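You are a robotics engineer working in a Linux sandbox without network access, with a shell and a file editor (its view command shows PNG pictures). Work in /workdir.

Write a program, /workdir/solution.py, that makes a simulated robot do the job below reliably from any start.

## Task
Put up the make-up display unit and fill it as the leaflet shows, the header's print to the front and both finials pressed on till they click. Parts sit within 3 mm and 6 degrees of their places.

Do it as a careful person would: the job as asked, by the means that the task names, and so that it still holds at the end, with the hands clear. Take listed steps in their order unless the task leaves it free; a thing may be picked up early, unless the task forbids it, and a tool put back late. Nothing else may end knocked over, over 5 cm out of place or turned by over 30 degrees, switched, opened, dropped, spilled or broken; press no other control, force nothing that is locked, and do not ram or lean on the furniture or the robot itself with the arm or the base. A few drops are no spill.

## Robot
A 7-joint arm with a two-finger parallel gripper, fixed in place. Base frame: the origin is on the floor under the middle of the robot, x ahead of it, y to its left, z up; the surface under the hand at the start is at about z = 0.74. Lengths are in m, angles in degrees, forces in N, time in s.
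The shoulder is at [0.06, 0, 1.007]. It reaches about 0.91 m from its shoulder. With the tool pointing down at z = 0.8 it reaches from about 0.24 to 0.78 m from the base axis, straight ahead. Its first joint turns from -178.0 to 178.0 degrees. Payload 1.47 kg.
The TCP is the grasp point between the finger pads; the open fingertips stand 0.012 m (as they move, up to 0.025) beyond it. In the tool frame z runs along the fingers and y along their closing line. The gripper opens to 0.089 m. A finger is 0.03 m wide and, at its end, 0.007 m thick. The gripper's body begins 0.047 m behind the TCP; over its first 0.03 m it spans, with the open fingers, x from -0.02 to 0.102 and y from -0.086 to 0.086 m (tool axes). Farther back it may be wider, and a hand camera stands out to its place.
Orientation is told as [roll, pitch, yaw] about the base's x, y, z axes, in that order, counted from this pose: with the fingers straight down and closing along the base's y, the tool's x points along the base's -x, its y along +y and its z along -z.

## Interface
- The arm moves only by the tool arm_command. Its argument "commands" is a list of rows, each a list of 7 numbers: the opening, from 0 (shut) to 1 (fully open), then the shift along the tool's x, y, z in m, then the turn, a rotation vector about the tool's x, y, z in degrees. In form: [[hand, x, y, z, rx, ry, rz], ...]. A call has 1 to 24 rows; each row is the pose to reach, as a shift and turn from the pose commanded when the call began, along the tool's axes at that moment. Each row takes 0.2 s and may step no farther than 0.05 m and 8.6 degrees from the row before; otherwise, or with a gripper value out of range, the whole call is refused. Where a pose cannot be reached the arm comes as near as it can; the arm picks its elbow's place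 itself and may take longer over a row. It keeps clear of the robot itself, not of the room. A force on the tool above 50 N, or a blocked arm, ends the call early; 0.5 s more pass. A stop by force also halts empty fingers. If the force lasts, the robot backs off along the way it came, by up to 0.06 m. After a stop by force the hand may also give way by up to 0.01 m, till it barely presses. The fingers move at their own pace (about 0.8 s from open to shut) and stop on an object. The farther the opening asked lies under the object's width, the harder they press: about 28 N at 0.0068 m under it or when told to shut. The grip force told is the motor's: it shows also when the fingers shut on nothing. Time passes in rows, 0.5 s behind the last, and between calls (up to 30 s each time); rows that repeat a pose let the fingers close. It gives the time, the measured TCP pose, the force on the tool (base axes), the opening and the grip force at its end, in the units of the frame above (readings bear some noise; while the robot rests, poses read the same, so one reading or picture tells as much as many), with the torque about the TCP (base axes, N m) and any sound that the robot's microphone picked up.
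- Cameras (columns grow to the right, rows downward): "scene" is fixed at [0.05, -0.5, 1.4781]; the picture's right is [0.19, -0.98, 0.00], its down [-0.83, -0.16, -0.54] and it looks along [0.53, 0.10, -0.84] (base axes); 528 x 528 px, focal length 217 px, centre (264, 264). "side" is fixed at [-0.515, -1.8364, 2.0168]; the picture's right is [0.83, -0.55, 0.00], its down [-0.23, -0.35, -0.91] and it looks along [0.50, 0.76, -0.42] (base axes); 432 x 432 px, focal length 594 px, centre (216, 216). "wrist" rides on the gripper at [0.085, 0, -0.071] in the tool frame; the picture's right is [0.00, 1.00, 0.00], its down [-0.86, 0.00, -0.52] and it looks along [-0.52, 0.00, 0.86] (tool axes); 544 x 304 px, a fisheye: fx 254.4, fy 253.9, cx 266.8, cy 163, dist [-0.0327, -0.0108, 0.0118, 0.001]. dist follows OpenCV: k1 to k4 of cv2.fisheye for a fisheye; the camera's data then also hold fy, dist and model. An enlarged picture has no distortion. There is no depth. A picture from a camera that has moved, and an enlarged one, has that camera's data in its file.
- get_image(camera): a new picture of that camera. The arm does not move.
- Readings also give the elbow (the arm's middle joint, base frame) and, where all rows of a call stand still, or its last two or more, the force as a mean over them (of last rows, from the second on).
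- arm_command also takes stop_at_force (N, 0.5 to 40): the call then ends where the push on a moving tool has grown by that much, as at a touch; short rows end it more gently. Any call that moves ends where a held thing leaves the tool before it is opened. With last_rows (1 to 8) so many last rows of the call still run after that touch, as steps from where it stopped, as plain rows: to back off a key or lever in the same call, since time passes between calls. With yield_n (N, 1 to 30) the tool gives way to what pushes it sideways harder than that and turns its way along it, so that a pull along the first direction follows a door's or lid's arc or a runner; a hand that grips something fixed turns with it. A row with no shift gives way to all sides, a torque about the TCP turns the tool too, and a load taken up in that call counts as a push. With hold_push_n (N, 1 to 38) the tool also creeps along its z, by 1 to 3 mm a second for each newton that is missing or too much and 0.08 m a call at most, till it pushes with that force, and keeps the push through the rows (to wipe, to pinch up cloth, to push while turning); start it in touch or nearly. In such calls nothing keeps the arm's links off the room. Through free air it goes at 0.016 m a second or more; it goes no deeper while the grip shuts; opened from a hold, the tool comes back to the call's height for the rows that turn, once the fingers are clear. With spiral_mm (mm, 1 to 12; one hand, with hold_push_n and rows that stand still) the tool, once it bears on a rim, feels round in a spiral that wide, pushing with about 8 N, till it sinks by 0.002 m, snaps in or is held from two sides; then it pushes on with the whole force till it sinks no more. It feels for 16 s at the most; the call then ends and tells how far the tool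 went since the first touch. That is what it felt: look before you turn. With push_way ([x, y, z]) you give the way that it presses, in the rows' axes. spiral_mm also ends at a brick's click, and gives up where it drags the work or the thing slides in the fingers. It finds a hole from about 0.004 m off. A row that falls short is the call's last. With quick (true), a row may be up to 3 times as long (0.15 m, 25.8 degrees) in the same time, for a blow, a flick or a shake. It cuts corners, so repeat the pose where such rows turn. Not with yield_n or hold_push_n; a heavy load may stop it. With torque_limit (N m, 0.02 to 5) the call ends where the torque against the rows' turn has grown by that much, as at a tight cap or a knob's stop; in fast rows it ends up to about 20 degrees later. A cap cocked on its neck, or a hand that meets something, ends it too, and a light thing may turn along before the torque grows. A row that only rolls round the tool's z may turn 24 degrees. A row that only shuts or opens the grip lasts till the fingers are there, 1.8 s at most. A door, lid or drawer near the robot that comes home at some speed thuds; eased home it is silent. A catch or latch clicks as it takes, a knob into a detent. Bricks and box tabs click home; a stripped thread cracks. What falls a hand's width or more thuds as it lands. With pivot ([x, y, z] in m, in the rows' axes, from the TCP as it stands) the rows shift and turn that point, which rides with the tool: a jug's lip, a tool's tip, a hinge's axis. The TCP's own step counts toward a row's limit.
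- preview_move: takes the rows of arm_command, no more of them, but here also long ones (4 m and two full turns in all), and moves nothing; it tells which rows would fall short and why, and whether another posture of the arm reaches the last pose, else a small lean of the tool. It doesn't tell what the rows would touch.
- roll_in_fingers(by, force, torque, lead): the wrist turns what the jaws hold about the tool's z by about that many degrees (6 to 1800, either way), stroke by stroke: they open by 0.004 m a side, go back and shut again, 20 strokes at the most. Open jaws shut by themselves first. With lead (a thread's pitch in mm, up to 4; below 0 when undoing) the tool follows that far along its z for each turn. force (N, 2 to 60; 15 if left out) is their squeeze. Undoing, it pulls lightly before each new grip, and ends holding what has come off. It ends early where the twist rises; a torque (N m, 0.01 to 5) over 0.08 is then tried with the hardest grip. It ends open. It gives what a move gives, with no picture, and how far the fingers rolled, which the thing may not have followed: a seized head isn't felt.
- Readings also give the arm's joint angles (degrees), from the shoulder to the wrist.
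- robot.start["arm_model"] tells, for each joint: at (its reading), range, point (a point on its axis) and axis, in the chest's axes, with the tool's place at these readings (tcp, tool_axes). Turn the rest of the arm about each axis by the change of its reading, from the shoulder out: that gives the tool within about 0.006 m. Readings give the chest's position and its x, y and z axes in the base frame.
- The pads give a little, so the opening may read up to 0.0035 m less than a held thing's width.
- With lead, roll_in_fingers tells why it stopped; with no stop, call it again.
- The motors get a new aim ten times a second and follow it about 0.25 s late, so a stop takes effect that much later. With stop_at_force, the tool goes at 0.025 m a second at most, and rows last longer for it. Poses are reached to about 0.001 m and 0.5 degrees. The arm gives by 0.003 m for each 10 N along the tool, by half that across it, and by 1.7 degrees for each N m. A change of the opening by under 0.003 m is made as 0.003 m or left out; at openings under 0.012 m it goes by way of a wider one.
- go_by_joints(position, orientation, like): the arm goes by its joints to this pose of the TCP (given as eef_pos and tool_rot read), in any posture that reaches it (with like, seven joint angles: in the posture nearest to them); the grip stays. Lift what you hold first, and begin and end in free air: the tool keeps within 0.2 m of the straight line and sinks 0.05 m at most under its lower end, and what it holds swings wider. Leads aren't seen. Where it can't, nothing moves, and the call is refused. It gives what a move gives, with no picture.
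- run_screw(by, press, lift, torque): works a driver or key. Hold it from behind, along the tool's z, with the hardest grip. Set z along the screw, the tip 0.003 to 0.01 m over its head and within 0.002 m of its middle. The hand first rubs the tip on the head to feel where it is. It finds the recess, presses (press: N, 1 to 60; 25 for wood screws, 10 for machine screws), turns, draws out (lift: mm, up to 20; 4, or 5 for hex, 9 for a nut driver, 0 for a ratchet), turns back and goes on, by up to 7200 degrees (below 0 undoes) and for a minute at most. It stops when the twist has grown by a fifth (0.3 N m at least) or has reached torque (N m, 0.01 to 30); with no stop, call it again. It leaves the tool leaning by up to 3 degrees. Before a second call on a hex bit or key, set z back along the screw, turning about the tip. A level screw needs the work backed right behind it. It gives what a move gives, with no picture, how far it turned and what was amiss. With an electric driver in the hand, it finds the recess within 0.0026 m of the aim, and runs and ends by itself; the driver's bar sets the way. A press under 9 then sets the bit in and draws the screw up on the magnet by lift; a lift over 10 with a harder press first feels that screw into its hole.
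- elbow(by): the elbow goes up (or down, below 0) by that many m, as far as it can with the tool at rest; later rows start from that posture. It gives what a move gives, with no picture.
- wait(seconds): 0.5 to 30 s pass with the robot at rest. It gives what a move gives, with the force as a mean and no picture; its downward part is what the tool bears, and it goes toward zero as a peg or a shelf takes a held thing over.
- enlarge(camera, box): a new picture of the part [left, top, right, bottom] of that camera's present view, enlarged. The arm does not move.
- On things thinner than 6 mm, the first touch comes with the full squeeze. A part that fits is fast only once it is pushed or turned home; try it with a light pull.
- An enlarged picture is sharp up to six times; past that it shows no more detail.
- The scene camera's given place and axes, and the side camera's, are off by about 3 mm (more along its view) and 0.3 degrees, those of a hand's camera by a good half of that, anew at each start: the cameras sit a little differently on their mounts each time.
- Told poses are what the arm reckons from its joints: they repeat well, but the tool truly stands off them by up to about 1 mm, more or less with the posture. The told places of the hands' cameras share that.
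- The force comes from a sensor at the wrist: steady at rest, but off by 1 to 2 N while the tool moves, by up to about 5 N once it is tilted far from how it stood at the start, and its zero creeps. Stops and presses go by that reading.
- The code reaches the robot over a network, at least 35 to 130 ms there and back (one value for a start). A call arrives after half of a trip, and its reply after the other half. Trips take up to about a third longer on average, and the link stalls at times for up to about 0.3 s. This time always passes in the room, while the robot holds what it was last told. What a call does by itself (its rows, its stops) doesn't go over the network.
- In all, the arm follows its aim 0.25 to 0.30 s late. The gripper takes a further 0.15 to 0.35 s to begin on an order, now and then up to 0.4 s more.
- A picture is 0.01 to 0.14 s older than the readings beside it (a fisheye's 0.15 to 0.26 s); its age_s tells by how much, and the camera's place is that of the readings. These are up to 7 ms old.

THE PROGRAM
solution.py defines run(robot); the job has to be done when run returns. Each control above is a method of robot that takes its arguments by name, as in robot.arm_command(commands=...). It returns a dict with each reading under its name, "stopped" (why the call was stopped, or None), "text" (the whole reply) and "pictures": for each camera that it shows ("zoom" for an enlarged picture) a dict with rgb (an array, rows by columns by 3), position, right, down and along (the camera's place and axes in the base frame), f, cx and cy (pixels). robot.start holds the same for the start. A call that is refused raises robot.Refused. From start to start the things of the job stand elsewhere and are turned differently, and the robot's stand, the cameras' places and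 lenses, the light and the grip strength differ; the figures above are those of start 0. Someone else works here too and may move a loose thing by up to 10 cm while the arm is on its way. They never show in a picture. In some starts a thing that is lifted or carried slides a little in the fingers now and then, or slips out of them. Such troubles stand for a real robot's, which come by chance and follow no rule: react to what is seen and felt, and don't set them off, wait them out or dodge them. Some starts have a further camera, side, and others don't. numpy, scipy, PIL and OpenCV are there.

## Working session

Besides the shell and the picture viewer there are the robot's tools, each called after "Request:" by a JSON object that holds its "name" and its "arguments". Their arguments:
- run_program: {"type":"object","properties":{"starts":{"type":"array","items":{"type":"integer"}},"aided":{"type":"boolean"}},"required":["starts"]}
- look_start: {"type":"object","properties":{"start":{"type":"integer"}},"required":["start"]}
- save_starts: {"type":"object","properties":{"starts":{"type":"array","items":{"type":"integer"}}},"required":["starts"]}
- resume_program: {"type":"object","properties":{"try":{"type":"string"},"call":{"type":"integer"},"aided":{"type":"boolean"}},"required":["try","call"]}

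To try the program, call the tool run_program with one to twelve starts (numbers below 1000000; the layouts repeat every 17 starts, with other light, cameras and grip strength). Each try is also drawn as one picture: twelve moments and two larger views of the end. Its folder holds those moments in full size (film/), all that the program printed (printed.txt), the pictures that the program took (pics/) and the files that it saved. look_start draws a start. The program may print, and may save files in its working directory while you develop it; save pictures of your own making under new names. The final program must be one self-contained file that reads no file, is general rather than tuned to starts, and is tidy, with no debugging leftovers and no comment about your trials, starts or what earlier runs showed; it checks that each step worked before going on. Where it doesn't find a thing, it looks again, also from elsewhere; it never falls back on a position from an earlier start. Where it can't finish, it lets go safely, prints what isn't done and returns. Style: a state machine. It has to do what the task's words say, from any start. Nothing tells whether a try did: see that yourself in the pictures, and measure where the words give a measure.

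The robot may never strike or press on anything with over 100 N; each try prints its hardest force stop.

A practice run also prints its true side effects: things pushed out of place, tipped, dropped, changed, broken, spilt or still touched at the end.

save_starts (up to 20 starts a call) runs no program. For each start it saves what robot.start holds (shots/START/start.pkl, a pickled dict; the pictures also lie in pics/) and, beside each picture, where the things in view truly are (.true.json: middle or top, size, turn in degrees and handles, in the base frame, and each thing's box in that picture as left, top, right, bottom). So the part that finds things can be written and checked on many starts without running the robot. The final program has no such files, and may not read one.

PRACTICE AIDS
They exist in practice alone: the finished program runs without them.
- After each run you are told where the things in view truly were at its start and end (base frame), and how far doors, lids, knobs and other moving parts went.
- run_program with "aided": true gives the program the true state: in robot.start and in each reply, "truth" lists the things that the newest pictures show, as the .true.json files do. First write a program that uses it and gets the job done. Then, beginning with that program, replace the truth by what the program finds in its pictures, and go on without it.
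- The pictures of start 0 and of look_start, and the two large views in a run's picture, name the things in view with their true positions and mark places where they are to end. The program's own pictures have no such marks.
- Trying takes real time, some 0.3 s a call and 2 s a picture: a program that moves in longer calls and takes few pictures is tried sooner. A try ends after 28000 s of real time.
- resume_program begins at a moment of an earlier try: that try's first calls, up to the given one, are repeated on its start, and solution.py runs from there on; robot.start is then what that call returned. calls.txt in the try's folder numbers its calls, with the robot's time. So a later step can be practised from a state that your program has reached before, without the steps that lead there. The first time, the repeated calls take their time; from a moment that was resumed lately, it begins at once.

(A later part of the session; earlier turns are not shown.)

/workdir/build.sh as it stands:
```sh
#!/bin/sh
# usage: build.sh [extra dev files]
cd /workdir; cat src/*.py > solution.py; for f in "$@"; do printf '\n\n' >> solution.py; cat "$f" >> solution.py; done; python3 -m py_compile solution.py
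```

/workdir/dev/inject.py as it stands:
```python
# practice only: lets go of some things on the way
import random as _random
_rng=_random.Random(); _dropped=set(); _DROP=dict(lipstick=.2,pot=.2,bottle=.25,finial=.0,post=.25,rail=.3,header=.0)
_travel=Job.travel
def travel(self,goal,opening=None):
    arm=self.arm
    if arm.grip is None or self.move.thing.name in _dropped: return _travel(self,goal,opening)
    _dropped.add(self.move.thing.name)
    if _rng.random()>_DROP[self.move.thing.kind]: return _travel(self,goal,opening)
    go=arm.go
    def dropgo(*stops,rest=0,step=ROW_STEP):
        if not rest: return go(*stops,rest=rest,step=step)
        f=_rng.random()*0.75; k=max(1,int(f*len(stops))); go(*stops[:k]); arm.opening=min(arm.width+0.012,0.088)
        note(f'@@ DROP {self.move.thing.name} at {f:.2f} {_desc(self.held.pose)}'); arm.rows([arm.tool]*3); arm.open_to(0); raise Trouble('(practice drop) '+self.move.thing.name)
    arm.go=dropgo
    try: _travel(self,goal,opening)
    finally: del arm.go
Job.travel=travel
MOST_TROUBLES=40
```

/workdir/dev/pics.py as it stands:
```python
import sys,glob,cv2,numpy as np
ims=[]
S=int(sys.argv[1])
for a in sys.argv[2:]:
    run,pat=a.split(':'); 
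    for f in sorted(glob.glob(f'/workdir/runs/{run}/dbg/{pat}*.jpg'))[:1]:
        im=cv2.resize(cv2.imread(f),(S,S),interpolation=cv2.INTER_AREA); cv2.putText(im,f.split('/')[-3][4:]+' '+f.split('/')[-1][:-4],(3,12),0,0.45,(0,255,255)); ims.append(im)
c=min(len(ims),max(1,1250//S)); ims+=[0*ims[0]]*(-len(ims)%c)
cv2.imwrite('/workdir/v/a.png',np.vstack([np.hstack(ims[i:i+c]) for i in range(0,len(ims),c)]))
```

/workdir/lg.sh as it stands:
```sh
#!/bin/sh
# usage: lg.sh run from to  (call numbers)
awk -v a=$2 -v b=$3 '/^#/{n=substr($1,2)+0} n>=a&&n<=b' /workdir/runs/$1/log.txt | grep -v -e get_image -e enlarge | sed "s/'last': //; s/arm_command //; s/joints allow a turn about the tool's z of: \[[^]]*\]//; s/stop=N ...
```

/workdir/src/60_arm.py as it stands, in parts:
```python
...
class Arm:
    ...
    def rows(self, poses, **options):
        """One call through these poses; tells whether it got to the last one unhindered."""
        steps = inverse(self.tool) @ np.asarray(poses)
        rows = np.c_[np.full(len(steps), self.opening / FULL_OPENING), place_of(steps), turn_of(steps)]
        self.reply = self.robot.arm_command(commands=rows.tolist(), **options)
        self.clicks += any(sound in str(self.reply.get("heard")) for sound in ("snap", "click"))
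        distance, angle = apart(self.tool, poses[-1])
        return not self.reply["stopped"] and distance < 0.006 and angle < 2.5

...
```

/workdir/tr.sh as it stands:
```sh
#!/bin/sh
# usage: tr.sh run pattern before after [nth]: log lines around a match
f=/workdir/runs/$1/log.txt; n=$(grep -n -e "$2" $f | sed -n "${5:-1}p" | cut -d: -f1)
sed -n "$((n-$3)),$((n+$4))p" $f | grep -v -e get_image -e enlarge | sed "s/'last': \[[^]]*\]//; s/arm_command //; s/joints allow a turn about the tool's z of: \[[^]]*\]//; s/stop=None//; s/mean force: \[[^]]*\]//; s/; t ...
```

Request:
{"name": "run_program", "arguments": {"starts": [102,103,104,105,106,107,108]}}

```text
start 102: the program ran to its end; ended at 656 s after 469 calls; force stops 0; side effects: none; picture: runs/030_start102/film.png
truly, at the start (base frame, m): tester unit base middle [0.548, -0.119, 0.763], turned -90.0 degrees; lipstick rail middle [0.617, 0.318, 0.764], turned 66.0 degrees; beige tester lipstick middle [0.444, 0.26, 0.785], turned 124.0 degrees; pink tester lipstick middle [0.585, 0.185, 0.785], turned 177.0 degrees; orange tester lipstick middle [0.518, 0.307, 0.785], turned -139.0 degrees; red tester lipstick middle [0.539, 0.21, 0.785], turned -128.0 degrees; purple tester lipstick middle [0.462, 0.144, 0.785], turned 50.0 degrees; brown tester lipstick middle [0.592, 0.112, 0.785], turned 152.0 degrees; pink shadow pot middle [0.425, -0.375, 0.757], turned 96.0 degrees; gold shadow pot middle [0.483, -0.292, 0.76], turned 172.0 degrees; teal shadow pot middle [0.396, -0.493, 0.752], turned -161.0 degrees; purple shadow pot middle [0.487, -0.38, 0.76], turned -89.0 degrees; light foundation bottle middle [0.613, -0.452, 0.792], turned 150.0 degrees; dark foundation bottle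 middle [0.54, -0.398, 0.792], turned 50.0 degrees; grooved post middle [0.576, -0.313, 0.818], turned -89.0 degrees; grooved post middle [0.578, -0.513, 0.818], turned -89.0 degrees
truly, at the end (base frame, m): tester unit base middle [0.548, -0.119, 0.763], turned -90.0 degrees; lipstick rail middle [0.544, -0.12, 0.769], turned -91.0 degrees; beige tester lipstick middle [0.545, -0.05, 0.798], turned 90.0 degrees; pink tester lipstick middle [0.544, -0.078, 0.798], turned 89.0 degrees; orange tester lipstick middle [0.545, -0.106, 0.798], turned 89.0 degrees; red tester lipstick middle [0.544, -0.134, 0.798], turned 89.0 degrees; purple tester lipstick middle [0.544, -0.163, 0.798], turned -91.0 degrees; brown tester lipstick middle [0.543, -0.191, 0.798], turned 89.0 degrees; pink shadow pot middle [0.485, -0.029, 0.766], turned 98.0 degrees; gold shadow pot middle [0.484, -0.088, 0.766], turned -138.0 degrees; teal shadow pot middle [0.484, -0.149, 0.766], turned -112.0 degrees; purple shadow pot middle [0.483, -0.209, 0.766], turned 11.0 degrees; light foundation bottle middle [0.545, -0.009, 0.797], turned 147.0 degrees; dark foundation bottle middle [0.542, -0.23, 0.797], turned 13.0 degrees; grooved post middle [0.617, -0.015, 0.823], turned -91.0 degrees; grooved post middle [0.614, -0.225, 0.823], turned -90.0 degrees
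The display unit is up and filled.

start 103: the program ran to its end; ended at 817 s after 572 calls; force stops 0; side effects: none; picture: runs/030_start103/film.png
truly, at the start (base frame, m): tester unit base middle [0.582, -0.07, 0.763], turned -90.0 degrees; lipstick rail middle [0.484, 0.293, 0.764], turned -15.0 degrees; beige tester lipstick middle [0.646, 0.115, 0.785], turned 52.0 degrees; pink tester lipstick middle [0.705, 0.271, 0.785], turned 42.0 degrees; orange tester lipstick middle [0.655, 0.163, 0.785], turned -27.0 degrees; red tester lipstick middle [0.692, 0.221, 0.785], turned 93.0 degrees; purple tester lipstick middle [0.662, 0.351, 0.785], turned 13.0 degrees; brown tester lipstick middle [0.493, 0.183, 0.785], turned -49.0 degrees; pink shadow pot middle [0.523, -0.355, 0.76], turned -166.0 degrees; gold shadow pot middle [0.552, -0.26, 0.76], turned 36.0 degrees; teal shadow pot middle [0.458, -0.468, 0.758], turned 176.0 degrees; purple shadow pot middle [0.64, -0.321, 0.76], turned -88.0 degrees; light foundation bottle middle [0.419, -0.272, 0.754], turned -90.0 degrees; dark foundation bottle middle [0.438, -0.377, 0.784], turned 92.0 degrees; grooved post middle [0.607, -0.26, 0.818], turned -90.0 degrees; grooved post middle [0.607, -0.46, 0.818], turned -90.0 degrees
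truly, at the end (base frame, m): tester unit base middle [0.582, -0.07, 0.763], turned -90.0 degrees; lipstick rail middle [0.578, -0.07, 0.769], turned -90.0 degrees; beige tester lipstick middle [0.578, 0.0, 0.798], turned 0.0 degrees; pink tester lipstick middle [0.578, -0.027, 0.798], turned -90.0 degrees; orange tester lipstick middle [0.578, -0.056, 0.798], turned -180.0 degrees; red tester lipstick middle [0.578, -0.084, 0.798], turned 90.0 degrees; purple tester lipstick middle [0.578, -0.111, 0.798], turned -89.0 degrees; brown tester lipstick middle [0.579, -0.14, 0.798], turned -180.0 degrees; pink shadow pot middle [0.518, 0.021, 0.766], turned -125.0 degrees; gold shadow pot middle [0.518, -0.04, 0.766], turned 40.0 degrees; teal shadow pot middle [0.519, -0.1, 0.766], turned 175.0 degrees; purple shadow pot middle [0.518, -0.159, 0.766], turned 65.0 degrees; light foundation bottle middle [0.579, 0.04, 0.797], turned -24.0 degrees; dark foundation bottle middle [0.578, -0.18, 0.797], turned 69.0 degrees; grooved post middle [0.65, 0.035, 0.823], turned -90.0 degrees; grooved post middle [0.65, -0.175, 0.823], turned -90.0 degrees
carry: the arm didn't get where it should (stopped in row 6: the held thing left the tool; the commanded pose is now the measured one)
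The display unit is up and filled.

start 104: the program ran to its end; ended at 749 s after 520 calls; force stops 0; side effects: none; picture: runs/030_start104/film.png
truly, at the start (base frame, m): tester unit base middle [0.532, -0.12, 0.763], turned -90.0 degrees; lipstick rail middle [0.407, 0.247, 0.763], turned -127.0 degrees; beige tester lipstick middle [0.695, 0.143, 0.749], turned -66.0 degrees; pink tester lipstick middle [0.532, 0.221, 0.785], turned -18.0 degrees; orange tester lipstick middle [0.649, 0.319, 0.785], turned -164.0 degrees; red tester lipstick middle [0.52, 0.303, 0.785], turned -177.0 degrees; purple tester lipstick middle [0.574, 0.287, 0.785], turned 45.0 degrees; brown tester lipstick middle [0.503, 0.269, 0.785], turned -25.0 degrees; pink shadow pot middle [0.387, -0.333, 0.752], turned -24.0 degrees; gold shadow pot middle [0.456, -0.309, 0.76], turned 111.0 degrees; teal shadow pot middle [0.49, -0.52, 0.76], turned -87.0 degrees; purple shadow pot middle [0.483, -0.385, 0.76], turned -87.0 degrees; light foundation bottle middle [0.58, -0.391, 0.792], turned 77.0 degrees; dark foundation bottle middle [0.473, -0.445, 0.792], turned -59.0 degrees; grooved post middle [0.569, -0.314, 0.818], turned -87.0 degrees; grooved post middle [0.579, -0.514, 0.818], turned -87.0 degrees
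truly, at the end (base frame, m): tester unit base middle [0.532, -0.12, 0.763], turned -90.0 degrees; lipstick rail middle [0.527, -0.121, 0.769], turned 90.0 degrees; beige tester lipstick middle [0.527, -0.051, 0.798], turned -90.0 degrees; pink tester lipstick middle [0.528, -0.079, 0.798], turned 0.0 degrees; orange tester lipstick middle [0.528, -0.107, 0.798], turned 90.0 degrees; red tester lipstick middle [0.527, -0.135, 0.798], turned 0.0 degrees; purple tester lipstick middle [0.527, -0.163, 0.798], turned -90.0 degrees; brown tester lipstick middle [0.528, -0.191, 0.798], turned 180.0 degrees; pink shadow pot middle [0.468, -0.03, 0.766], turned 29.0 degrees; gold shadow pot middle [0.469, -0.09, 0.766], turned 139.0 degrees; teal shadow pot middle [0.467, -0.151, 0.766], turned -179.0 degrees; purple shadow pot middle [0.469, -0.21, 0.766], turned -38.0 degrees; light foundation bottle middle [0.528, -0.01, 0.797], turned 34.0 degrees; dark foundation bottle middle [0.528, -0.23, 0.797], turned -89.0 degrees; grooved post middle [0.6, -0.015, 0.823], turned -90.0 degrees; grooved post middle [0.6, -0.226, 0.823], turned -90.0 degrees
grasp: the fingers didn't close on the pink pot
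The display unit is up and filled.

start 105: the program ran to its end; ended at 695 s after 491 calls; force stops 0; side effects: none; picture: runs/030_start105/film.png
truly, at the start (base frame, m): tester unit base middle [0.669, -0.029, 0.763], turned -90.0 degrees; lipstick rail middle [0.527, 0.272, 0.764], turned -145.0 degrees; beige tester lipstick middle [0.609, 0.402, 0.785], turned 71.0 degrees; pink tester lipstick middle [0.657, 0.328, 0.785], turned -141.0 degrees; orange tester lipstick middle [0.659, 0.171, 0.785], turned 6.0 degrees; red tester lipstick middle [0.458, 0.417, 0.749], turned -99.0 degrees; purple tester lipstick middle [0.686, 0.28, 0.785], turned 82.0 degrees; brown tester lipstick middle [0.696, 0.396, 0.785], turned 62.0 degrees; pink shadow pot middle [0.643, -0.295, 0.76], turned 9.0 degrees; gold shadow pot middle [0.519, -0.202, 0.76], turned 120.0 degrees; teal shadow pot middle [0.508, -0.392, 0.758], turned -90.0 degrees; purple shadow pot middle [0.567, -0.276, 0.76], turned -90.0 degrees; light foundation bottle middle [0.619, -0.353, 0.792], turned -35.0 degrees; dark foundation bottle middle [0.589, -0.223, 0.792], turned 116.0 degrees; grooved post middle [0.657, -0.21, 0.818], turned -90.0 degrees; grooved post middle [0.657, -0.41, 0.818], turned -90.0 degrees
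truly, at the end (base frame, m): tester unit base middle [0.669, -0.029, 0.763], turned -90.0 degrees; lipstick rail middle [0.665, -0.028, 0.769], turned 91.0 degrees; beige tester lipstick middle [0.665, 0.042, 0.798], turned 0.0 degrees; pink tester lipstick middle [0.664, 0.014, 0.798], turned -88.0 degrees; orange tester lipstick middle [0.666, -0.015, 0.798], turned -89.0 degrees; red tester lipstick middle [0.666, -0.043, 0.798], turned -89.0 degrees; purple tester lipstick middle [0.666, -0.071, 0.798], turned 91.0 degrees; brown tester lipstick middle [0.666, -0.098, 0.798], turned 91.0 degrees; pink shadow pot middle [0.605, 0.061, 0.766], turned 125.0 degrees; gold shadow pot middle [0.606, 0.0, 0.766], turned 146.0 degrees; teal shadow pot middle [0.605, -0.06, 0.766], turned 133.0 degrees; purple shadow pot middle [0.606, -0.12, 0.766], turned -68.0 degrees; light foundation bottle middle [0.665, 0.081, 0.797], turned 70.0 degrees; dark foundation bottle middle [0.666, -0.139, 0.797], turned 57.0 degrees; grooved post middle [0.737, 0.077, 0.823], turned -89.0 degrees; grooved post middle [0.738, -0.134, 0.823], turned -89.0 degrees
The display unit is up and filled.

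start 106: the program ran to its end; ended at 711 s after 515 calls; force stops 0; side effects: none; picture: runs/030_start106/film.png
truly, at the start (base frame, m): tester unit base middle [0.435, -0.079, 0.763], turned 5.0 degrees; lipstick rail middle [0.371, 0.23, 0.764], turned 135.0 degrees; beige tester lipstick middle [0.512, 0.258, 0.785], turned -129.0 degrees; pink tester lipstick middle [0.557, 0.101, 0.785], turned -33.0 degrees; orange tester lipstick middle [0.512, 0.213, 0.785], turned -37.0 degrees; red tester lipstick middle [0.507, 0.098, 0.785], turned 32.0 degrees; purple tester lipstick middle [0.633, 0.278, 0.751], turned -118.0 degrees; brown tester lipstick middle [0.566, 0.426, 0.749], turned -1.0 degrees; pink shadow pot middle [0.356, -0.435, 0.758], turned 124.0 degrees; gold shadow pot middle [0.432, -0.241, 0.76], turned -44.0 degrees; teal shadow pot middle [0.438, -0.466, 0.76], turned -177.0 degrees; purple shadow pot middle [0.368, -0.342, 0.76], turned 9.0 degrees; light foundation bottle middle [0.421, -0.348, 0.792], turned 91.0 degrees; dark foundation bottle middle [0.546, -0.272, 0.792], turned -3.0 degrees; grooved post middle [0.507, -0.26, 0.818], turned -90.0 degrees; grooved post middle [0.507, -0.46, 0.818], turned -90.0 degrees
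truly, at the end (base frame, m): tester unit base middle [0.435, -0.079, 0.763], turned 5.0 degrees; lipstick rail middle [0.434, -0.083, 0.769], turned -175.0 degrees; beige tester lipstick middle [0.365, -0.089, 0.798], turned -175.0 degrees; pink tester lipstick middle [0.393, -0.087, 0.798], turned 5.0 degrees; orange tester lipstick middle [0.421, -0.084, 0.798], turned -86.0 degrees; red tester lipstick middle [0.449, -0.082, 0.798], turned 5.0 degrees; purple tester lipstick middle [0.476, -0.08, 0.798], turned 5.0 degrees; brown tester lipstick middle [0.505, -0.078, 0.798], turned -175.0 degrees; pink shadow pot middle [0.35, -0.15, 0.766], turned 70.0 degrees; gold shadow pot middle [0.41, -0.145, 0.766], turned -117.0 degrees; teal shadow pot middle [0.47, -0.14, 0.766], turned 151.0 degrees; purple shadow pot middle [0.53, -0.134, 0.766], turned -4.0 degrees; light foundation bottle middle [0.325, -0.091, 0.797], turned 133.0 degrees; dark foundation bottle middle [0.545, -0.074, 0.797], turned 15.0 degrees; grooved post middle [0.325, -0.019, 0.823], turned 5.0 degrees; grooved post middle [0.534, -0.002, 0.823], turned 5.0 degrees
The display unit is up and filled.

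start 107: the program ran to its end; ended at 844 s after 608 calls; force stops 0; side effects: none; picture: runs/030_start107/film.png
truly, at the start (base frame, m): tester unit base middle [0.54, -0.069, 0.763], turned -93.0 degrees; lipstick rail middle [0.468, 0.338, 0.764], turned 95.0 degrees; beige tester lipstick middle [0.607, 0.099, 0.785], turned -11.0 degrees; pink tester lipstick middle [0.532, 0.103, 0.785], turned -175.0 degrees; orange tester lipstick middle [0.348, 0.173, 0.749], turned 9.0 degrees; red tester lipstick middle [0.672, 0.347, 0.768], turned -81.0 degrees; purple tester lipstick middle [0.663, 0.257, 0.777], turned 128.0 degrees; brown tester lipstick middle [0.577, 0.134, 0.785], turned -2.0 degrees; pink shadow pot middle [0.39, -0.345, 0.752], turned -155.0 degrees; gold shadow pot middle [0.512, -0.256, 0.76], turned 162.0 degrees; teal shadow pot middle [0.525, -0.394, 0.76], turned 176.0 degrees; purple shadow pot middle [0.509, -0.321, 0.76], turned 180.0 degrees; light foundation bottle middle [0.453, -0.316, 0.792], turned 149.0 degrees; dark foundation bottle middle [0.59, -0.334, 0.792], turned -11.0 degrees; grooved post middle [0.557, -0.26, 0.818], turned -90.0 degrees; grooved post middle [0.557, -0.46, 0.818], turned -90.0 degrees
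truly, at the end (base frame, m): tester unit base middle [0.54, -0.069, 0.763], turned -93.0 degrees; lipstick rail middle [0.535, -0.069, 0.769], turned -93.0 degrees; beige tester lipstick middle [0.539, 0.001, 0.798], turned -3.0 degrees; pink tester lipstick middle [0.537, -0.027, 0.798], turned 177.0 degrees; orange tester lipstick middle [0.536, -0.055, 0.798], turned -3.0 degrees; red tester lipstick middle [0.534, -0.082, 0.798], turned -93.0 degrees; purple tester lipstick middle [0.533, -0.11, 0.798], turned 87.0 degrees; brown tester lipstick middle [0.531, -0.139, 0.798], turned -93.0 degrees; pink shadow pot middle [0.48, 0.024, 0.766], turned -107.0 degrees; gold shadow pot middle [0.477, -0.036, 0.766], turned -55.0 degrees; teal shadow pot middle [0.475, -0.096, 0.766], turned -80.0 degrees; purple shadow pot middle [0.472, -0.156, 0.766], turned -93.0 degrees; light foundation bottle middle [0.541, 0.041, 0.797], turned -97.0 degrees; dark foundation bottle middle [0.53, -0.179, 0.797], turned -59.0 degrees; grooved post middle [0.613, 0.032, 0.823], turned -93.0 degrees; grooved post middle [0.603, -0.177, 0.823], turned -92.0 degrees
carry: the arm didn't get where it should (stopped in row 3: the held thing left the tool; the commanded pose is now the measured one)
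The display unit is up and filled.

start 108: the program ran to its end; ended at 732 s after 511 calls; force stops 0; side effects: none; picture: runs/030_start108/film.png
truly, at the start (base frame, m): tester unit base middle [0.602, -0.102, 0.763], turned -2.0 degrees; lipstick rail middle [0.492, 0.154, 0.764], turned -8.0 degrees; beige tester lipstick middle [0.57, 0.313, 0.785], turned 162.0 degrees; pink tester lipstick middle [0.693, 0.13, 0.785], turned -121.0 degrees; orange tester lipstick middle [0.71, 0.248, 0.777], turned 149.0 degrees; red tester lipstick middle [0.61, 0.276, 0.785], turned 90.0 degrees; purple tester lipstick middle [0.705, 0.035, 0.749], turned 97.0 degrees; brown tester lipstick middle [0.562, 0.262, 0.785], turned 54.0 degrees; pink shadow pot middle [0.533, -0.457, 0.76], turned -84.0 degrees; gold shadow pot middle [0.5, -0.306, 0.76], turned 95.0 degrees; teal shadow pot middle [0.478, -0.503, 0.758], turned -176.0 degrees; purple shadow pot middle [0.47, -0.436, 0.758], turned 88.0 degrees; light foundation bottle middle [0.64, -0.377, 0.792], turned -117.0 degrees; dark foundation bottle middle [0.574, -0.515, 0.792], turned 77.0 degrees; grooved post middle [0.608, -0.314, 0.818], turned -84.0 degrees; grooved post middle [0.629, -0.513, 0.818], turned -84.0 degrees
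truly, at the end (base frame, m): tester unit base middle [0.598, -0.102, 0.763], turned -4.0 degrees; lipstick rail middle [0.598, -0.105, 0.769], turned -4.0 degrees; beige tester lipstick middle [0.528, -0.1, 0.798], turned 87.0 degrees; pink tester lipstick middle [0.557, -0.102, 0.798], turned -93.0 degrees; orange tester lipstick middle [0.584, -0.104, 0.798], turned -3.0 degrees; red tester lipstick middle [0.612, -0.106, 0.798], turned -4.0 degrees; purple tester lipstick middle [0.64, -0.107, 0.798], turned 85.0 degrees; brown tester lipstick middle [0.668, -0.109, 0.798], turned -4.0 degrees; pink shadow pot middle [0.505, -0.16, 0.766], turned -98.0 degrees; gold shadow pot middle [0.564, -0.164, 0.766], turned 72.0 degrees; teal shadow pot middle [0.625, -0.167, 0.766], turned 116.0 degrees; purple shadow pot middle [0.685, -0.171, 0.766], turned 19.0 degrees; light foundation bottle middle [0.488, -0.099, 0.797], turned -103.0 degrees; dark foundation bottle middle [0.708, -0.112, 0.797], turned 116.0 degrees; grooved post middle [0.497, -0.028, 0.823], turned -4.0 degrees; grooved post middle [0.707, -0.041, 0.823], turned 176.0 degrees
The display unit is up and filled.
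```

```bash
cd /workdir; python3 dev/ends.py '030_*'; for r in runs/030_*; do echo $r; grep -e TROUBLE -e 'missing \[.\+\]' $r/log.txt | cut -c1-200; done; cat dev/ends.py
```

```text
runs/030_start102
runs/030_start103
!! TROUBLE the arm didn't get where it should (stopped in row 6: the held thing left the tool; the commanded pose is now the measured one)
runs/030_start104
!! TROUBLE the fingers didn't close on the pink pot
runs/030_start105
runs/030_start106
runs/030_start107
!! TROUBLE the arm didn't get where it should (stopped in row 3: the held thing left the tool; the commanded pose is now the measured one)
runs/030_start108
"""ends.py GLOB: best late close view of the unit in each run"""
import sys,glob,json,os,cv2,numpy as np
ims=[]
for r in sorted(sum((glob.glob('/workdir/runs/'+g) for g in sys.argv[1:]),[])):
    if not os.path.exists(r+'/film.png'): continue
    fs=sorted(glob.glob(r+'/pics/*_zoom.json'),key=lambda f:int(os.path.basename(f).split('_')[0]))[-10:]
    f=min(fs,key=lambda f:np.linalg.norm(np.array(json.load(open(f))['position'][:2])-[0.42,-0.20]))
    im=cv2.resize(cv2.imread(f[:-5]+'.png')[:440,:440],(400,400)); cv2.putText(im,os.path.basename(r),(3,395),0,0.55,(0,255,255),2); ims.append(im)
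c=min(4,len(ims)); ims+=[0*ims[0]]*(-len(ims)%c)
cv2.imwrite('/workdir/v/a.png',np.vstack([np.hstack(ims[i:i+c]) for i in range(0,len(ims),c)]))
```

View /workdir/v/a.png

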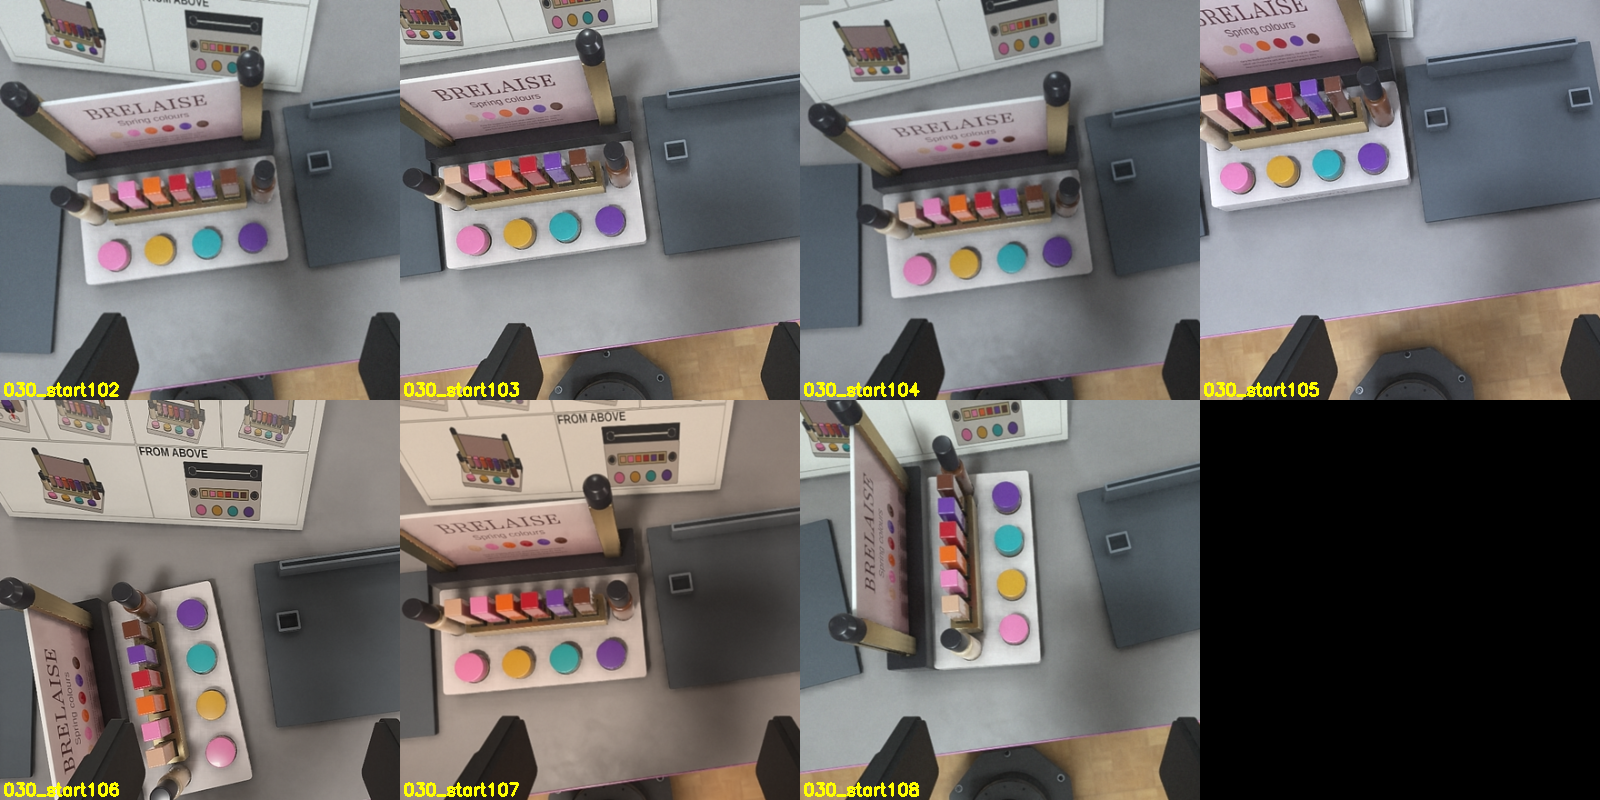

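```bash
cd /workdir && W=190 ./tr.sh 030_start104 TROUBLE 14 4; grep -n 'pink pot' runs/030_start104/log.txt | sed -n 1,14p | cut -c1-170; echo; W=190 ./tr.sh 030_start103 TROUBLE 7 1; echo;  W=190 ./tr.sh 030_start107 TROUBLE 7 1; echo; grep -n 'locate base' runs/030_start108/log.txt | awk '{print $1,$4,$5,$6,$7,$10,$11}' | tr '\n' ';' | cut -c1-2000
```

```text
   locate dark bottle [ 527.7 -230.2  753.1] tilt 0.1 yaw -165.1 moved [-0.2 -0.  -0.1] share 0.81/0.79/76
== choose after #243 dark bottle
   plan pink pot -> pink pot mark 12.1 lean 0 w 0.037 grip [ 0.  0. 39.] q7 -5/-4 cpu 0.8
== approach after #243 pink pot
#244 {'n': 7, } -> t399.6 p[0.3858, -0.332, 0.869] r[0.0, 0.2, 140.0] F[0.1, -0.2, -0.6] w0.046 q[-21, 7, -25, 126, 4, 47, -8]
   watch low: purple lipstick 0.17/0.31 e0.69/32
   locate pink pot [ 387.2 -332.5  740.1] tilt 0.0 yaw -115.1 moved [0.9 0.2 0.1] share 0.74/0.74/50
== grasp after #246 pink pot
#247 {'n': 4, } -> t401.4 p[0.3871, -0.3333, 0.7993] r[0.0, -0.1, 139.9] F[0.3, -0.1, -0.9] w0.046 q[-23, 16, -23, 129, 10, 37, -13]
#248 {'stop_at_force': 6.0, 'n': 5, } -> t403.1 p[0.3874, -0.3325, 0.7794] r[0.0, 0.0, 139.8] F[0.5, -0.3, -0.6] w0.0456 q[-24, 19, -22, 129, 12, 34, -14]
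#249 {'n': 1, } -> t404.5 p[0.3875, -0.3325, 0.7795] r[0.0, 0.0, 139.8] F[0.6, -0.1, -0.5] w0.0 q[-24, 19, -22, 129, 12, 34, -14]
#250 {'n': 1, } -> t405.9 p[0.3875, -0.3325, 0.7795] r[0.0, 0.0, 139.8] F[0.5, -0.2, -0.6] w0.046 q[-24, 19, -22, 129, 12, 34, -14]
!! TROUBLE the fingers didn't close on the pink pot
== recover after #250 pink pot
== survey after #250 
#251 {'n': 3, } -> t407.2 p[0.3873, -0.3317, 0.8681] r[0.0, 0.1, 139.8] F[0.0, -0.1, -0.8] w0.046 q[-21, 7, -25, 126, 4, 47, -8]
#252 elbow {'by': 0.2} -> t408.2 p[0.3875, -0.3319, 0.8677] r[0.0, 0.0, 139.8] F[0.2, -0.3, -1.1] w0.046 q[-21, 8, -25, 126, 4, 47, -8]  | out of reach, approached as far as the arm can: row
55:     pink pot [ 386.3 -332.7  740. ] tilt 0.0 yaw -115.1
409:   plan pink pot -> pink pot mark 12.1 lean 0 w 0.037 grip [ 0.  0. 39.] q7 -5/-4 cpu 0.8
410:== approach after #243 pink pot
415:   locate pink pot [ 387.2 -332.5  740.1] tilt 0.0 yaw -115.1 moved [0.9 0.2 0.1] share 0.74/0.74/50
416:== grasp after #246 pink pot
421:!! TROUBLE the fingers didn't close on the pink pot
422:== recover after #250 pink pot
478:     pink pot [ 340.2 -396.4  740. ] tilt 0.0 yaw 79.8
480:   plan pink pot -> pink pot mark 12.1 lean 0 w 0.037 grip [ 0.  0. 39.] q7 0/-4 cpu 0.6
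481:== approach after #282 pink pot
486:   locate pink pot [ 341.  -396.3  740.1] tilt 0.0 yaw 79.8 moved [0.8 0.1 0.1] share 0.76/0.77/52
487:== grasp after #285 pink pot
491:== carry after #288 pink pot
496:== align after #292 pink pot

#224 {'n': 1, } -> t352.7 p[0.4518, 0.2058, 0.8649] r[-0.1, 0.0, -150.0] F[-0.5, 0.3, -0.2] w0.0316 q[24, 3, 4, 131, 0, 45, -2]
#225 {'stop_at_force': 6.0, 'n': 8, } -> t355.1 p[0.4516, 0.2068, 0.828] r[-0.1, 0.0, -150.1] F[-0.3, 0.5, -0.4] w0.0316 q[24, 7, 4, 133, 0, 39, -2]
#226 {'n': 1, } -> t356.6 p[0.4515, 0.2068, 0.8281] r[-0.2, 0.0, -150.0] F[0.0, 0.7, -0.1] w0.0226 q[24, 7, 4, 133, 0, 39, -2]
== carry after #226 light bottle
#227 {'n': 4, } -> t358.0 p[0.4518, 0.2065, 0.8534] r[-0.1, 0.0, -150.0] F[-0.3, 0.8, -0.9] w0.0226 q[24, 4, 4, 132, 0, 44, -2]
#228 {'n': 1, } -> t358.9 p[0.4516, 0.2065, 0.8698] r[-0.1, 0.0, -150.0] F[-0.3, 0.7, -1.0] w0.0226 q[24, 3, 4, 131, 0, 46, -2]
#229 {'n': 8, } -> t360.6 p[0.5598, 0.0651, 0.9453] r[-0.3, 0.1, -111.4] F[0.0, 0.9, -0.4] w0.0 q[11, 8, -4, 111, 1, 61, -62] stop=stopped in row 6: the held thing left the tool
!! TROUBLE the arm didn't get where it should (stopped in row 6: the held thing left the tool
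== recover after #229 light bottle

== grasp after #328 teal pot
#329 {'n': 4, } -> t493.2 p[0.5254, -0.3935, 0.8086] r[0.2, 0.0, 82.2] F[0.1, 0.1, -0.3] w0.046 q[-24, 39, -20, 91, 16, 53, 48]
#330 {'stop_at_force': 6.0, 'n': 5, } -> t494.8 p[0.5255, -0.3946, 0.788] r[-0.4, 0.0, 82.2] F[0.1, -0.2, 0.0] w0.046 q[-24, 41, -20, 92, 17, 50, 47]
#331 {'n': 1, } -> t496.0 p[0.5254, -0.3944, 0.7877] r[-0.4, 0.0, 82.2] F[0.0, -0.1, 0.0] w0.0365 q[-24, 41, -20, 92, 17, 50, 47]
== carry after #331 teal pot
#332 {'n': 4, } -> t497.4 p[0.5259, -0.3946, 0.8135] r[-0.4, 0.0, 82.2] F[0.0, 0.0, -0.6] w0.0365 q[-24, 38, -20, 92, 16, 53, 48]
#333 {'n': 3, } -> t498.6 p[0.5263, -0.3936, 0.8738] r[-0.5, 0.1, 82.2] F[0.1, -0.1, -0.1] w0.0 q[-23, 34, -22, 89, 14, 60, 49] stop=stopped in row 3: the held thing left the tool
!! TROUBLE the arm didn't get where it should (stopped in row 3: the held thing left the tool
== recover after #333 teal pot

92: [ 601.6 -101.8 739.7] yaw -2.0;97: [ 601.7 -101.3 739.9] yaw -2.1;379: [ 598.1 -101.9 740. 0.0 yaw;384: [ 598.1 -101.9 740.1] yaw -3.8;411: [ 598. -101.2 739.9] yaw -3.8;416: [ 597.8 -101.1 740. 0.1 yaw;421: [ 597.8 -101. 740. 0.1 yaw;449: [ 598.3 -102.2 740. 0.0 yaw;454: [ 598.3 -101.9 740.1] yaw -3.7;483: [ 598.6 -101.4 739.9] yaw -3.9;488: [ 597.9 -101.6 740. 0.0 yaw;520: [ 598.4 -101.3 740. 0.1 yaw;525: [ 598.1 -101.5 739.9] yaw -3.6;530: [ 598.2 -101.3 740. 0.0 yaw;562: [ 598.3 -101.2 740. 0.1 yaw;567: [ 598.1 -101.5 740. 0.0 yaw;595: [ 597.8 -101.9 740. 0.1 yaw;600: [ 597.7 -102.1 740. 0.0 yaw;631: [ 597.7 -101.5 739.7] yaw -3.7;636: [ 597.9 -102.1 739.8] yaw -3.6;
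```

```bash
cd /workdir && sed -n 90,380p runs/030_start108/log.txt | grep -e 'locate rail' -e 'plan ' -e 'hold_push' -e 'stop=stopped' | sed "s/'last': \[[^]]*\]//; s/arm_command //; s/joints allow.*of: \[[^]]*\]//" | cut -c1-200
```

```text
#62 {'stop_at_force': 6.0, 'n': 11, } -> t99.2 p[0.6025, -0.1053, 0.8012] r[0.0, 0.1, 177.8] F[-0.1, 0.1, -0.9] w0.0349 q[-31, 30, 22, 108, -15, 45, 1] stop=stopped in row 6: the force on the tool cha
#63 {'hold_push_n': 12, 'spiral_mm': 3, 'push_way': [-0.0017453283658983088, -0.0, 0.9999984769132877], 'n': 4, } -> t117.0 p[0.5968, -0.106, 0.7903] r[0.0, 0.7, 175.7] F[-2.3, 4.8, 8.4] w0.0353 q[-30
   locate rail [ 597.1 -106.   752.9] tilt 0.0 yaw 176.0 moved [ 0.9 -0.1  1.1] share 0.81/0.76/136
   plan beige lipstick -> beige lipstick mark 13.0 lean 0 w 0.019 grip [ 0.  0. 67.] q7 -39/-8 cpu 0.8
   locate rail [ 596.9 -105.8  752.4] tilt 0.1 yaw 175.6 moved [-0.2  0.2 -0.5] share 0.84/0.85/31
   locate rail [ 597.  -105.   752.5] tilt 0.1 yaw 176.4 moved [0.1 0.8 0. ] share 0.80/0.81/26
   locate rail [ 597.1 -105.4  752.7] tilt 0.0 yaw 176.1 moved [ 0.  -0.4  0.3] share 0.82/0.82/26
#88 {'stop_at_force': 6.0, 'n': 17, } -> t150.1 p[0.5268, -0.101, 0.828] r[-0.1, -0.3, 176.4] F[0.1, 0.2, 1.0] w0.0187 q[-5, 13, -7, 125, 2, 42, -10] stop=stopped in row 17: the force on the tool chan
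   plan pink lipstick -> pink lipstick mark 9.1 lean 0 w 0.019 grip [ 0.  0. 67.] q7 43/-8 cpu 0.5
   locate rail [ 597.3 -105.6  752.7] tilt 0.1 yaw 175.8 moved [ 0.2 -0.2 -0.1] share 0.87/0.88/50
   locate rail [ 597.2 -105.2  752.5] tilt 0.0 yaw 176.2 moved [-0.1  0.3 -0.2] share 0.79/0.79/26
   locate rail [ 597.  -105.1  752.4] tilt 0.0 yaw 176.5 moved [-0.2  0.2 -0.1] share 0.79/0.79/28
#109 {'stop_at_force': 6.0, 'n': 18, } -> t179.2 p[0.5559, -0.1024, 0.829] r[-0.3, 0.2, 176.4] F[0.0, -0.3, 0.4] w0.0187 q[-6, 18, -6, 119, 3, 43, -10] stop=stopped in row 18: the force on the tool ch
   plan orange lipstick -> orange lipstick mark 8.8 lean 15 w 0.019 grip [-0. 14. 62.] q7 -113/-6 cpu 0.5
   locate rail [ 597.4 -105.1  752.7] tilt 0.0 yaw 176.5 moved [ 0.5 -0.   0.3] share 0.81/0.81/73
   locate rail [ 597.1 -105.5  752.2] tilt 0.0 yaw 176.2 moved [-0.3 -0.3 -0.6] share 0.85/0.83/32
#127 {'stop_at_force': 6.0, 'n': 17, } -> t210.3 p[0.5967, -0.1052, 0.825] r[0.1, -15.2, 176.2] F[0.1, 0.1, 1.1] w0.0187 q[-6, 36, -6, 90, 2, 70, -8] stop=stopped in row 17: the force on the tool chan
   plan red lipstick -> red lipstick mark 9.6 lean 15 w 0.019 grip [-0. 14. 62.] q7 -50/-6 cpu 0.5
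   locate rail [ 597.2 -105.6  752.8] tilt 0.0 yaw 175.8 moved [ 0.1 -0.2  0.6] share 0.80/0.77/79
   locate rail [ 596.2 -105.6  752.1] tilt 0.0 yaw 176.0 moved [-1.   0.1 -0.7] share 0.85/0.81/32
   locate rail [ 596.  -105.8  752. ] tilt 0.0 yaw 176.0 moved [-0.2 -0.2 -0.1] share 0.83/0.74/32
#149 {'stop_at_force': 6.0, 'n': 17, } -> t242.9 p[0.626, -0.1084, 0.8243] r[-0.1, -16.6, 175.8] F[-0.4, 0.5, 0.7] w0.0187 q[-7, 43, -5, 77, 2, 77, -7] stop=stopped in row 17: the force on the tool ch
   plan brown lipstick -> brown lipstick mark 13.0 lean 0 w 0.019 grip [ 0.  0. 67.] q7 -28/-6 cpu 0.6
   locate rail [ 597.3 -104.9  752.7] tilt 0.0 yaw 175.8 moved [1.3 0.9 0.7] share 0.79/0.77/44
   locate rail [ 596.5 -105.3  752.5] tilt 0.1 yaw 175.9 moved [-0.7 -0.4 -0.2] share 0.83/0.82/40
   plan purple lipstick -> None mark 5.1 lean 75 w 0.0185 grip [  0. -21.  33.] q7 64/138 cpu 1.1
#188 {'stop_at_force': 3.0, 'n': 9, } -> t294.3 p[0.5577, 0.2865, 0.7829] r[-1.2, 75.2, 108.6] F[1.1, 1.7, -1.0] w0.0187 q[69, 74, -32, 61, -31, 92, 129] stop=stopped in row 8: the force on the tool c
   plan purple lipstick -> purple lipstick mark 7.8 lean 0 w 0.019 grip [ 0.  0. 67.] q7 8/-7 cpu 0.5
   locate rail [ 597.2 -104.8  752.7] tilt 0.0 yaw 175.4 moved [0.6 0.5 0.2] share 0.75/0.75/52
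   locate rail [ 597.4 -104.4  752.6] tilt 0.0 yaw 175.1 moved [ 0.2  0.4 -0.1] share 0.74/0.66/19
   plan light bottle -> light bottle mark 10.5 lean 0 w 0.022600000000000002 grip [ 0.  0. 88.] q7 -3/4 cpu 1.2
```

```bash
cd /workdir && ./lg.sh 030_start108 44 67 330; python3 dev/pics.py 2>&1 | tail -2; ls runs/030_start108/dbg | sed -n 1,30p | tr '\n' ' '
```

```text
#44 {'n': 4, [1.0, -0.0002, 0.0003, -0.0896, 0.0, 0.0, 0.1747]} -> t46.3 p[0.6017, -0.1029, 1.0202] r[0.0, 0.0, -80.5] F[0.0, -0.2, -0.1] w0.0889 q[-36, 16, 30, 90, -8, 76, -105]  | mF: [0.0, 0.0, 0.25] 
   mount [-0.35  1.18  0.11] [ 0.2  -0.15 -0.02] cpu 52 missing []
     base [ 602.1 -101.5  740. ] tilt 0.1 yaw -2.0
     leaflet [796.1 -36.9 735.8] tilt 34.5 yaw -89.8
     first mat [575.5 207.7 739.9] tilt 0.0 yaw -82.9
     second mat [ 593.4 -416.   740. ] tilt 0.0 yaw -84.2
     header [ 689.7 -406.   748. ] tilt 0.0 yaw -84.2
     left post [ 608.  -313.9  748. ] tilt 0.0 yaw -83.7
     right post [ 628.3 -513.   748. ] tilt 0.0 yaw -83.7
     rail [493.4 154.1 748. ] tilt 0.0 yaw -8.5
     pink pot [ 532.  -456.6  748. ] tilt 0.0 yaw -110.1
     gold pot [ 499.7 -306.   748. ] tilt 0.0 yaw 109.3
     teal pot [ 482.7 -502.1  747. ] tilt 22.5 yaw 96.6
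     purple pot [ 473.9 -435.3  746.1] tilt 20.2 yaw -100.3
     light bottle [ 639.7 -377.1  748. ] tilt 0.0 yaw 135.2
     dark bottle [ 573.4 -514.5  748. ] tilt 0.0 yaw -163.0
     pink lipstick [693.9 130.  748. ] tilt 0.0 yaw 148.8
     orange lipstick [711.7 247.7 740. ] tilt 0.0 yaw 148.8
     red lipstick [611.1 275.8 748. ] tilt 0.0 yaw 178.3
     purple lipstick [695.6  70.4 749.5] tilt 90.0 yaw 129.6
     beige lipstick [571.  313.2 748. ] tilt 0.0 yaw -109.6
     brown lipstick [563.6 262.  748. ] tilt 0.0 yaw 145.6
     left finial [559.3  95.  748. ] tilt 0.0 yaw 96.1
     right finial [504.8  88.  748. ] tilt 0.0 yaw -109.0
== choose after #45 
   plan rail -> rail mark 12.8 lean 0 w 0.035 grip [ 0.  0. 38.] q7 28/-9 cpu 0.4
== approach after #45 rail
#46 elbow {'by': 0.2} -> t77.3 p[0.6018, -0.103, 1.0202] r[0.0, 0.0, -80.6] F[0.1, -0.1, 0.1] w0.0889 q[-36, 16, 30, 90, -8, 76, -105]  | out of reach, approached as far as the arm can: row 1
#47 {'n': 17, [0.4944, 0.2714, -0.0649, 0.1518, -0.0078, 0.009, 107.8861]} -> t81.3 p[0.4933, 0.1546, 0.8683] r[0.0, -0.2, 171.6] F[0.2, -0.2, 0.1] w0.0436 q[-13, 7, 33, 127, -5, 47, 32]  | mF: [0.26, -0.2, 0.28] 
   locate rail [492.5 154.1 747.9] tilt 0.0 yaw -8.7 moved [-0.9  0.  -0.1] share 0.79/0.71/136
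== grasp after #49 rail
#50 {'n': 3, [0.4944, -0.0005, 0.0006, 0.053, -0.0013, 0.2145, 0.3497]} -> t82.8 p[0.4926, 0.1546, 0.8153] r[0.0, -0.2, 171.2] F[0.0, 0.3, 0.1] w0.0436 q[-15, 14, 34, 130, -13, 39, 38]  | 
#51 {'stop_at_force': 6.0, 'n': 6, [0.4944, 0.0001, 0.0005, 0.0291, -0.002, 0.2145, -0.0503]} -> t84.6 p[0.4926, 0.154, 0.7859] r[0.2, 0.2, 171.1] F[-0.4, 0.3, 0.2] w0.0436 q[-12, 18, 32, 130, -17, 35, 41]  | 
#52 {'n': 1, [0.0, 0.0, 0.0, 0.0, 0.0, 0.0, 0.0]} -> t86.5 p[0.4926, 0.1539, 0.7861] r[0.2, 0.2, 171.1] F[-0.9, 0.0, 0.9] w0.0349 q[-13, 18, 32, 130, -17, 35, 41]  | mF: [-0.37, 0.33, 0.14] 
== carry after #52 rail
#53 {'n': 4, [0.0, 0.0001, 0.0001, -0.025, 0.0, -0.0, -0.0]} -> t87.9 p[0.4923, 0.1533, 0.8115] r[0.2, 0.2, 171.1] F[0.2, -0.2, -1.8] w0.0349 q[-14, 14, 34, 130, -13, 38, 38]  | 
#54 {'n': 1, [0.0, 0.0001, 0.0001, -0.0275, 0.0, -0.0, -0.0]} -> t89.5 p[0.4926, 0.1532, 0.8386] r[-0.1, 0.2, 171.1] F[0.1, -0.1, -1.6] w0.0349 q[-15, 11, 35, 129, -9, 42, 35]  | 
#55 elbow {'by': 0.2} -> t90.4 p[0.4927, 0.1533, 0.8386] r[-0.1, 0.2, 171.1] F[-0.1, 0.3, -1.6] w0.0349 q[-15, 11, 35, 129, -9, 42, 35]  | out of reach, approached as far as the arm can: row 1
#56 {'n': 9, [0.0, 0.1481, 0.2387, -0.0015, -0.0767, -0.0207, -6.8892]} -> t93.6 p[0.6023, -0.1044, 0.8418] r[0.1, 0.1, 177.8] F[0.3, 0.1, -1.5] w0.0349 q[-32, 26, 24, 107, -13, 50, 0]  | mF: [0.3, -0.26, -1.41] 
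== align after #57 rail
   held foot shift [-0.65 -0.14  0.5 ] turn [-0.02 -0.19 -0.01] share 0.86/0.85/99 ok=True
   locate base [ 601.6 -101.8  739.7] tilt 0.0 yaw -2.0 moved [-0.5 -0.4 -0.3] share 0.86/0.84/142
#59 {'n': 1, [0.0, 0.0, 0.0015, 0.0, 0.0013, -0.0001, -0.1923]} -> t94.8 p[0.6021, -0.1074, 0.8415] r[0.1, 0.1, 178.3] F[-0.1, -0.1, -1.6] w0.0349 q[-32, 26, 24, 107, -13, 50, -1]  | 
#60 {'stop_at_force': 6.0, 'n': 9, [0.0, 0.0001, -0.0015, 0.0343, 0.0004, -0.0009, 0.3077]} -> t97.2 p[0.6023, -0.105, 0.8071] r[0.0, 0.0, 177.8] F[-0.1, -0.2, -1.3] w0.0349 q[-31, 29, 22, 108, -15, 46, 1]  | mF: [0.22, 0.02, -1.28] 
   held foot shift [-0.13  0.09  0.08] turn [ 0.03 -0.11 -0.07] share 0.88/0.89/100 ok=True
   locate base [ 601.7 -101.3  739.9] tilt 0.1 yaw -2.1 moved [0.1 0.6 0.2] share 0.85/0.80/101
== insert after #61 rail
#62 {'stop_at_force': 6.0, 'n': 11, [0.0, 0.0003, 0.0003, 0.0191, 0.0006, 0.0, -0.0703]} -> t99.2 p[0.6025, -0.1053, 0.8012] r[0.0, 0.1, 177.8] F[-0.1, 0.1, -0.9] w0.0349 q[-31, 30, 22, 108, -15, 45, 1] stop=stopped in row 6: the force on the tool changed by as much as was asked; the commanded pose now lies on the row's line, as
#63 {'hold_push_n': 12, 'spiral_mm': 3, 'push_way': [-0.0017453283658983088, -0.0, 0.9999984769132877], 'n': 4, [0.0, 0.0, -0.0, 0.0, 0.0, 0.0, 0.0]} -> t117.0 p[0.5968, -0.106, 0.7903] r[0.0, 0.7, 175.7] F[-2.3, 4.8, 8.4] w0.0353 q[-30, 30, 20, 110, -14, 42, 3]  | mF: [-0.27, 0.41, 6.1]  the tool went since the first touch: [-0
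== release after #63 rail
#64 {'n': 1, [0.4944, 0.0, 0.0, 0.0, 0.0, 0.0, 0.0]} -> t118.8 p[0.5968, -0.1061, 0.7903] r[0.0, 0.7, 175.8] F[0.4, 0.0, 0.4] w0.0443 q[-30, 30, 20, 110, -14, 42, 3]  | mF: [0.41, 0.2, 0.57] 
#65 {'n': 5, [0.4944, 0.0004, -0.0, -0.0321, -0.0, 0.0, 0.0]} -> t120.4 p[0.5963, -0.1092, 0.8172] r[0.1, 0.3, 175.7] F[0.3, 0.0, -0.1] w0.0443 q[-30, 27, 21, 109, -13, 46, 2]  | mF: [0.38, 0.1, -0.14] 
#66 {'n': 3, [0.4944, 0.0003, -0.0031, -0.0052, 0.1009, 0.4001, -0.0996]} -> t121.6 p[0.5971, -0.1065, 0.823] r[0.2, 0.5, 175.7] F[0.3, 0.0, 0.1] w0.0443 q[-30, 26, 21, 109, -13, 46, 2]  | mF: [0.27, 0.15, 0.25] 
   locate rail [ 597.1 -106.   752.9] tilt 0.0 yaw 176.0 moved [ 0.9 -0.1  1.1] share 0.81/0.76/136
== choose after #67 rail
   plan beige lipstick -> beige lipstick mark 13.0 lean 0 w 0.019 grip [ 0.  0. 67.] q7 -39/-8 cpu 0.8
== approach after #67 beige lipstick
          ~~~~~~~~^^^
IndexError: list index out of range
0000_start.pkl 0001_survey.pkl 0045_approach.pkl 0045_choose.pkl 0049_grasp.pkl 0049_rail.jpg 0052_carry.pkl 0057_align.pkl 0058_base.jpg 0061_base.jpg 0061_insert.pkl 0063_release.pkl 0067_approach.pkl 0067_choose.pkl 0067_rail.jpg 0072_beige_lipstick.jpg 0072_grasp.pkl 0075_carry.pkl 0080_align.pkl 0081_rail.jpg 0084_rail.jpg 0087_insert.pkl 0087_rail.jpg 0088_release.pkl 0091_approach.pkl 0091_beige_lipstick.jpg 0091_choose.pkl 0094_grasp.pkl 0094_pink_lipstick.jpg 0097_carry.pkl 
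```

```bash
cd /workdir && ./build.sh dev/rec.py dev/trace.py dev/inject.py
```

```text
(no output)
```

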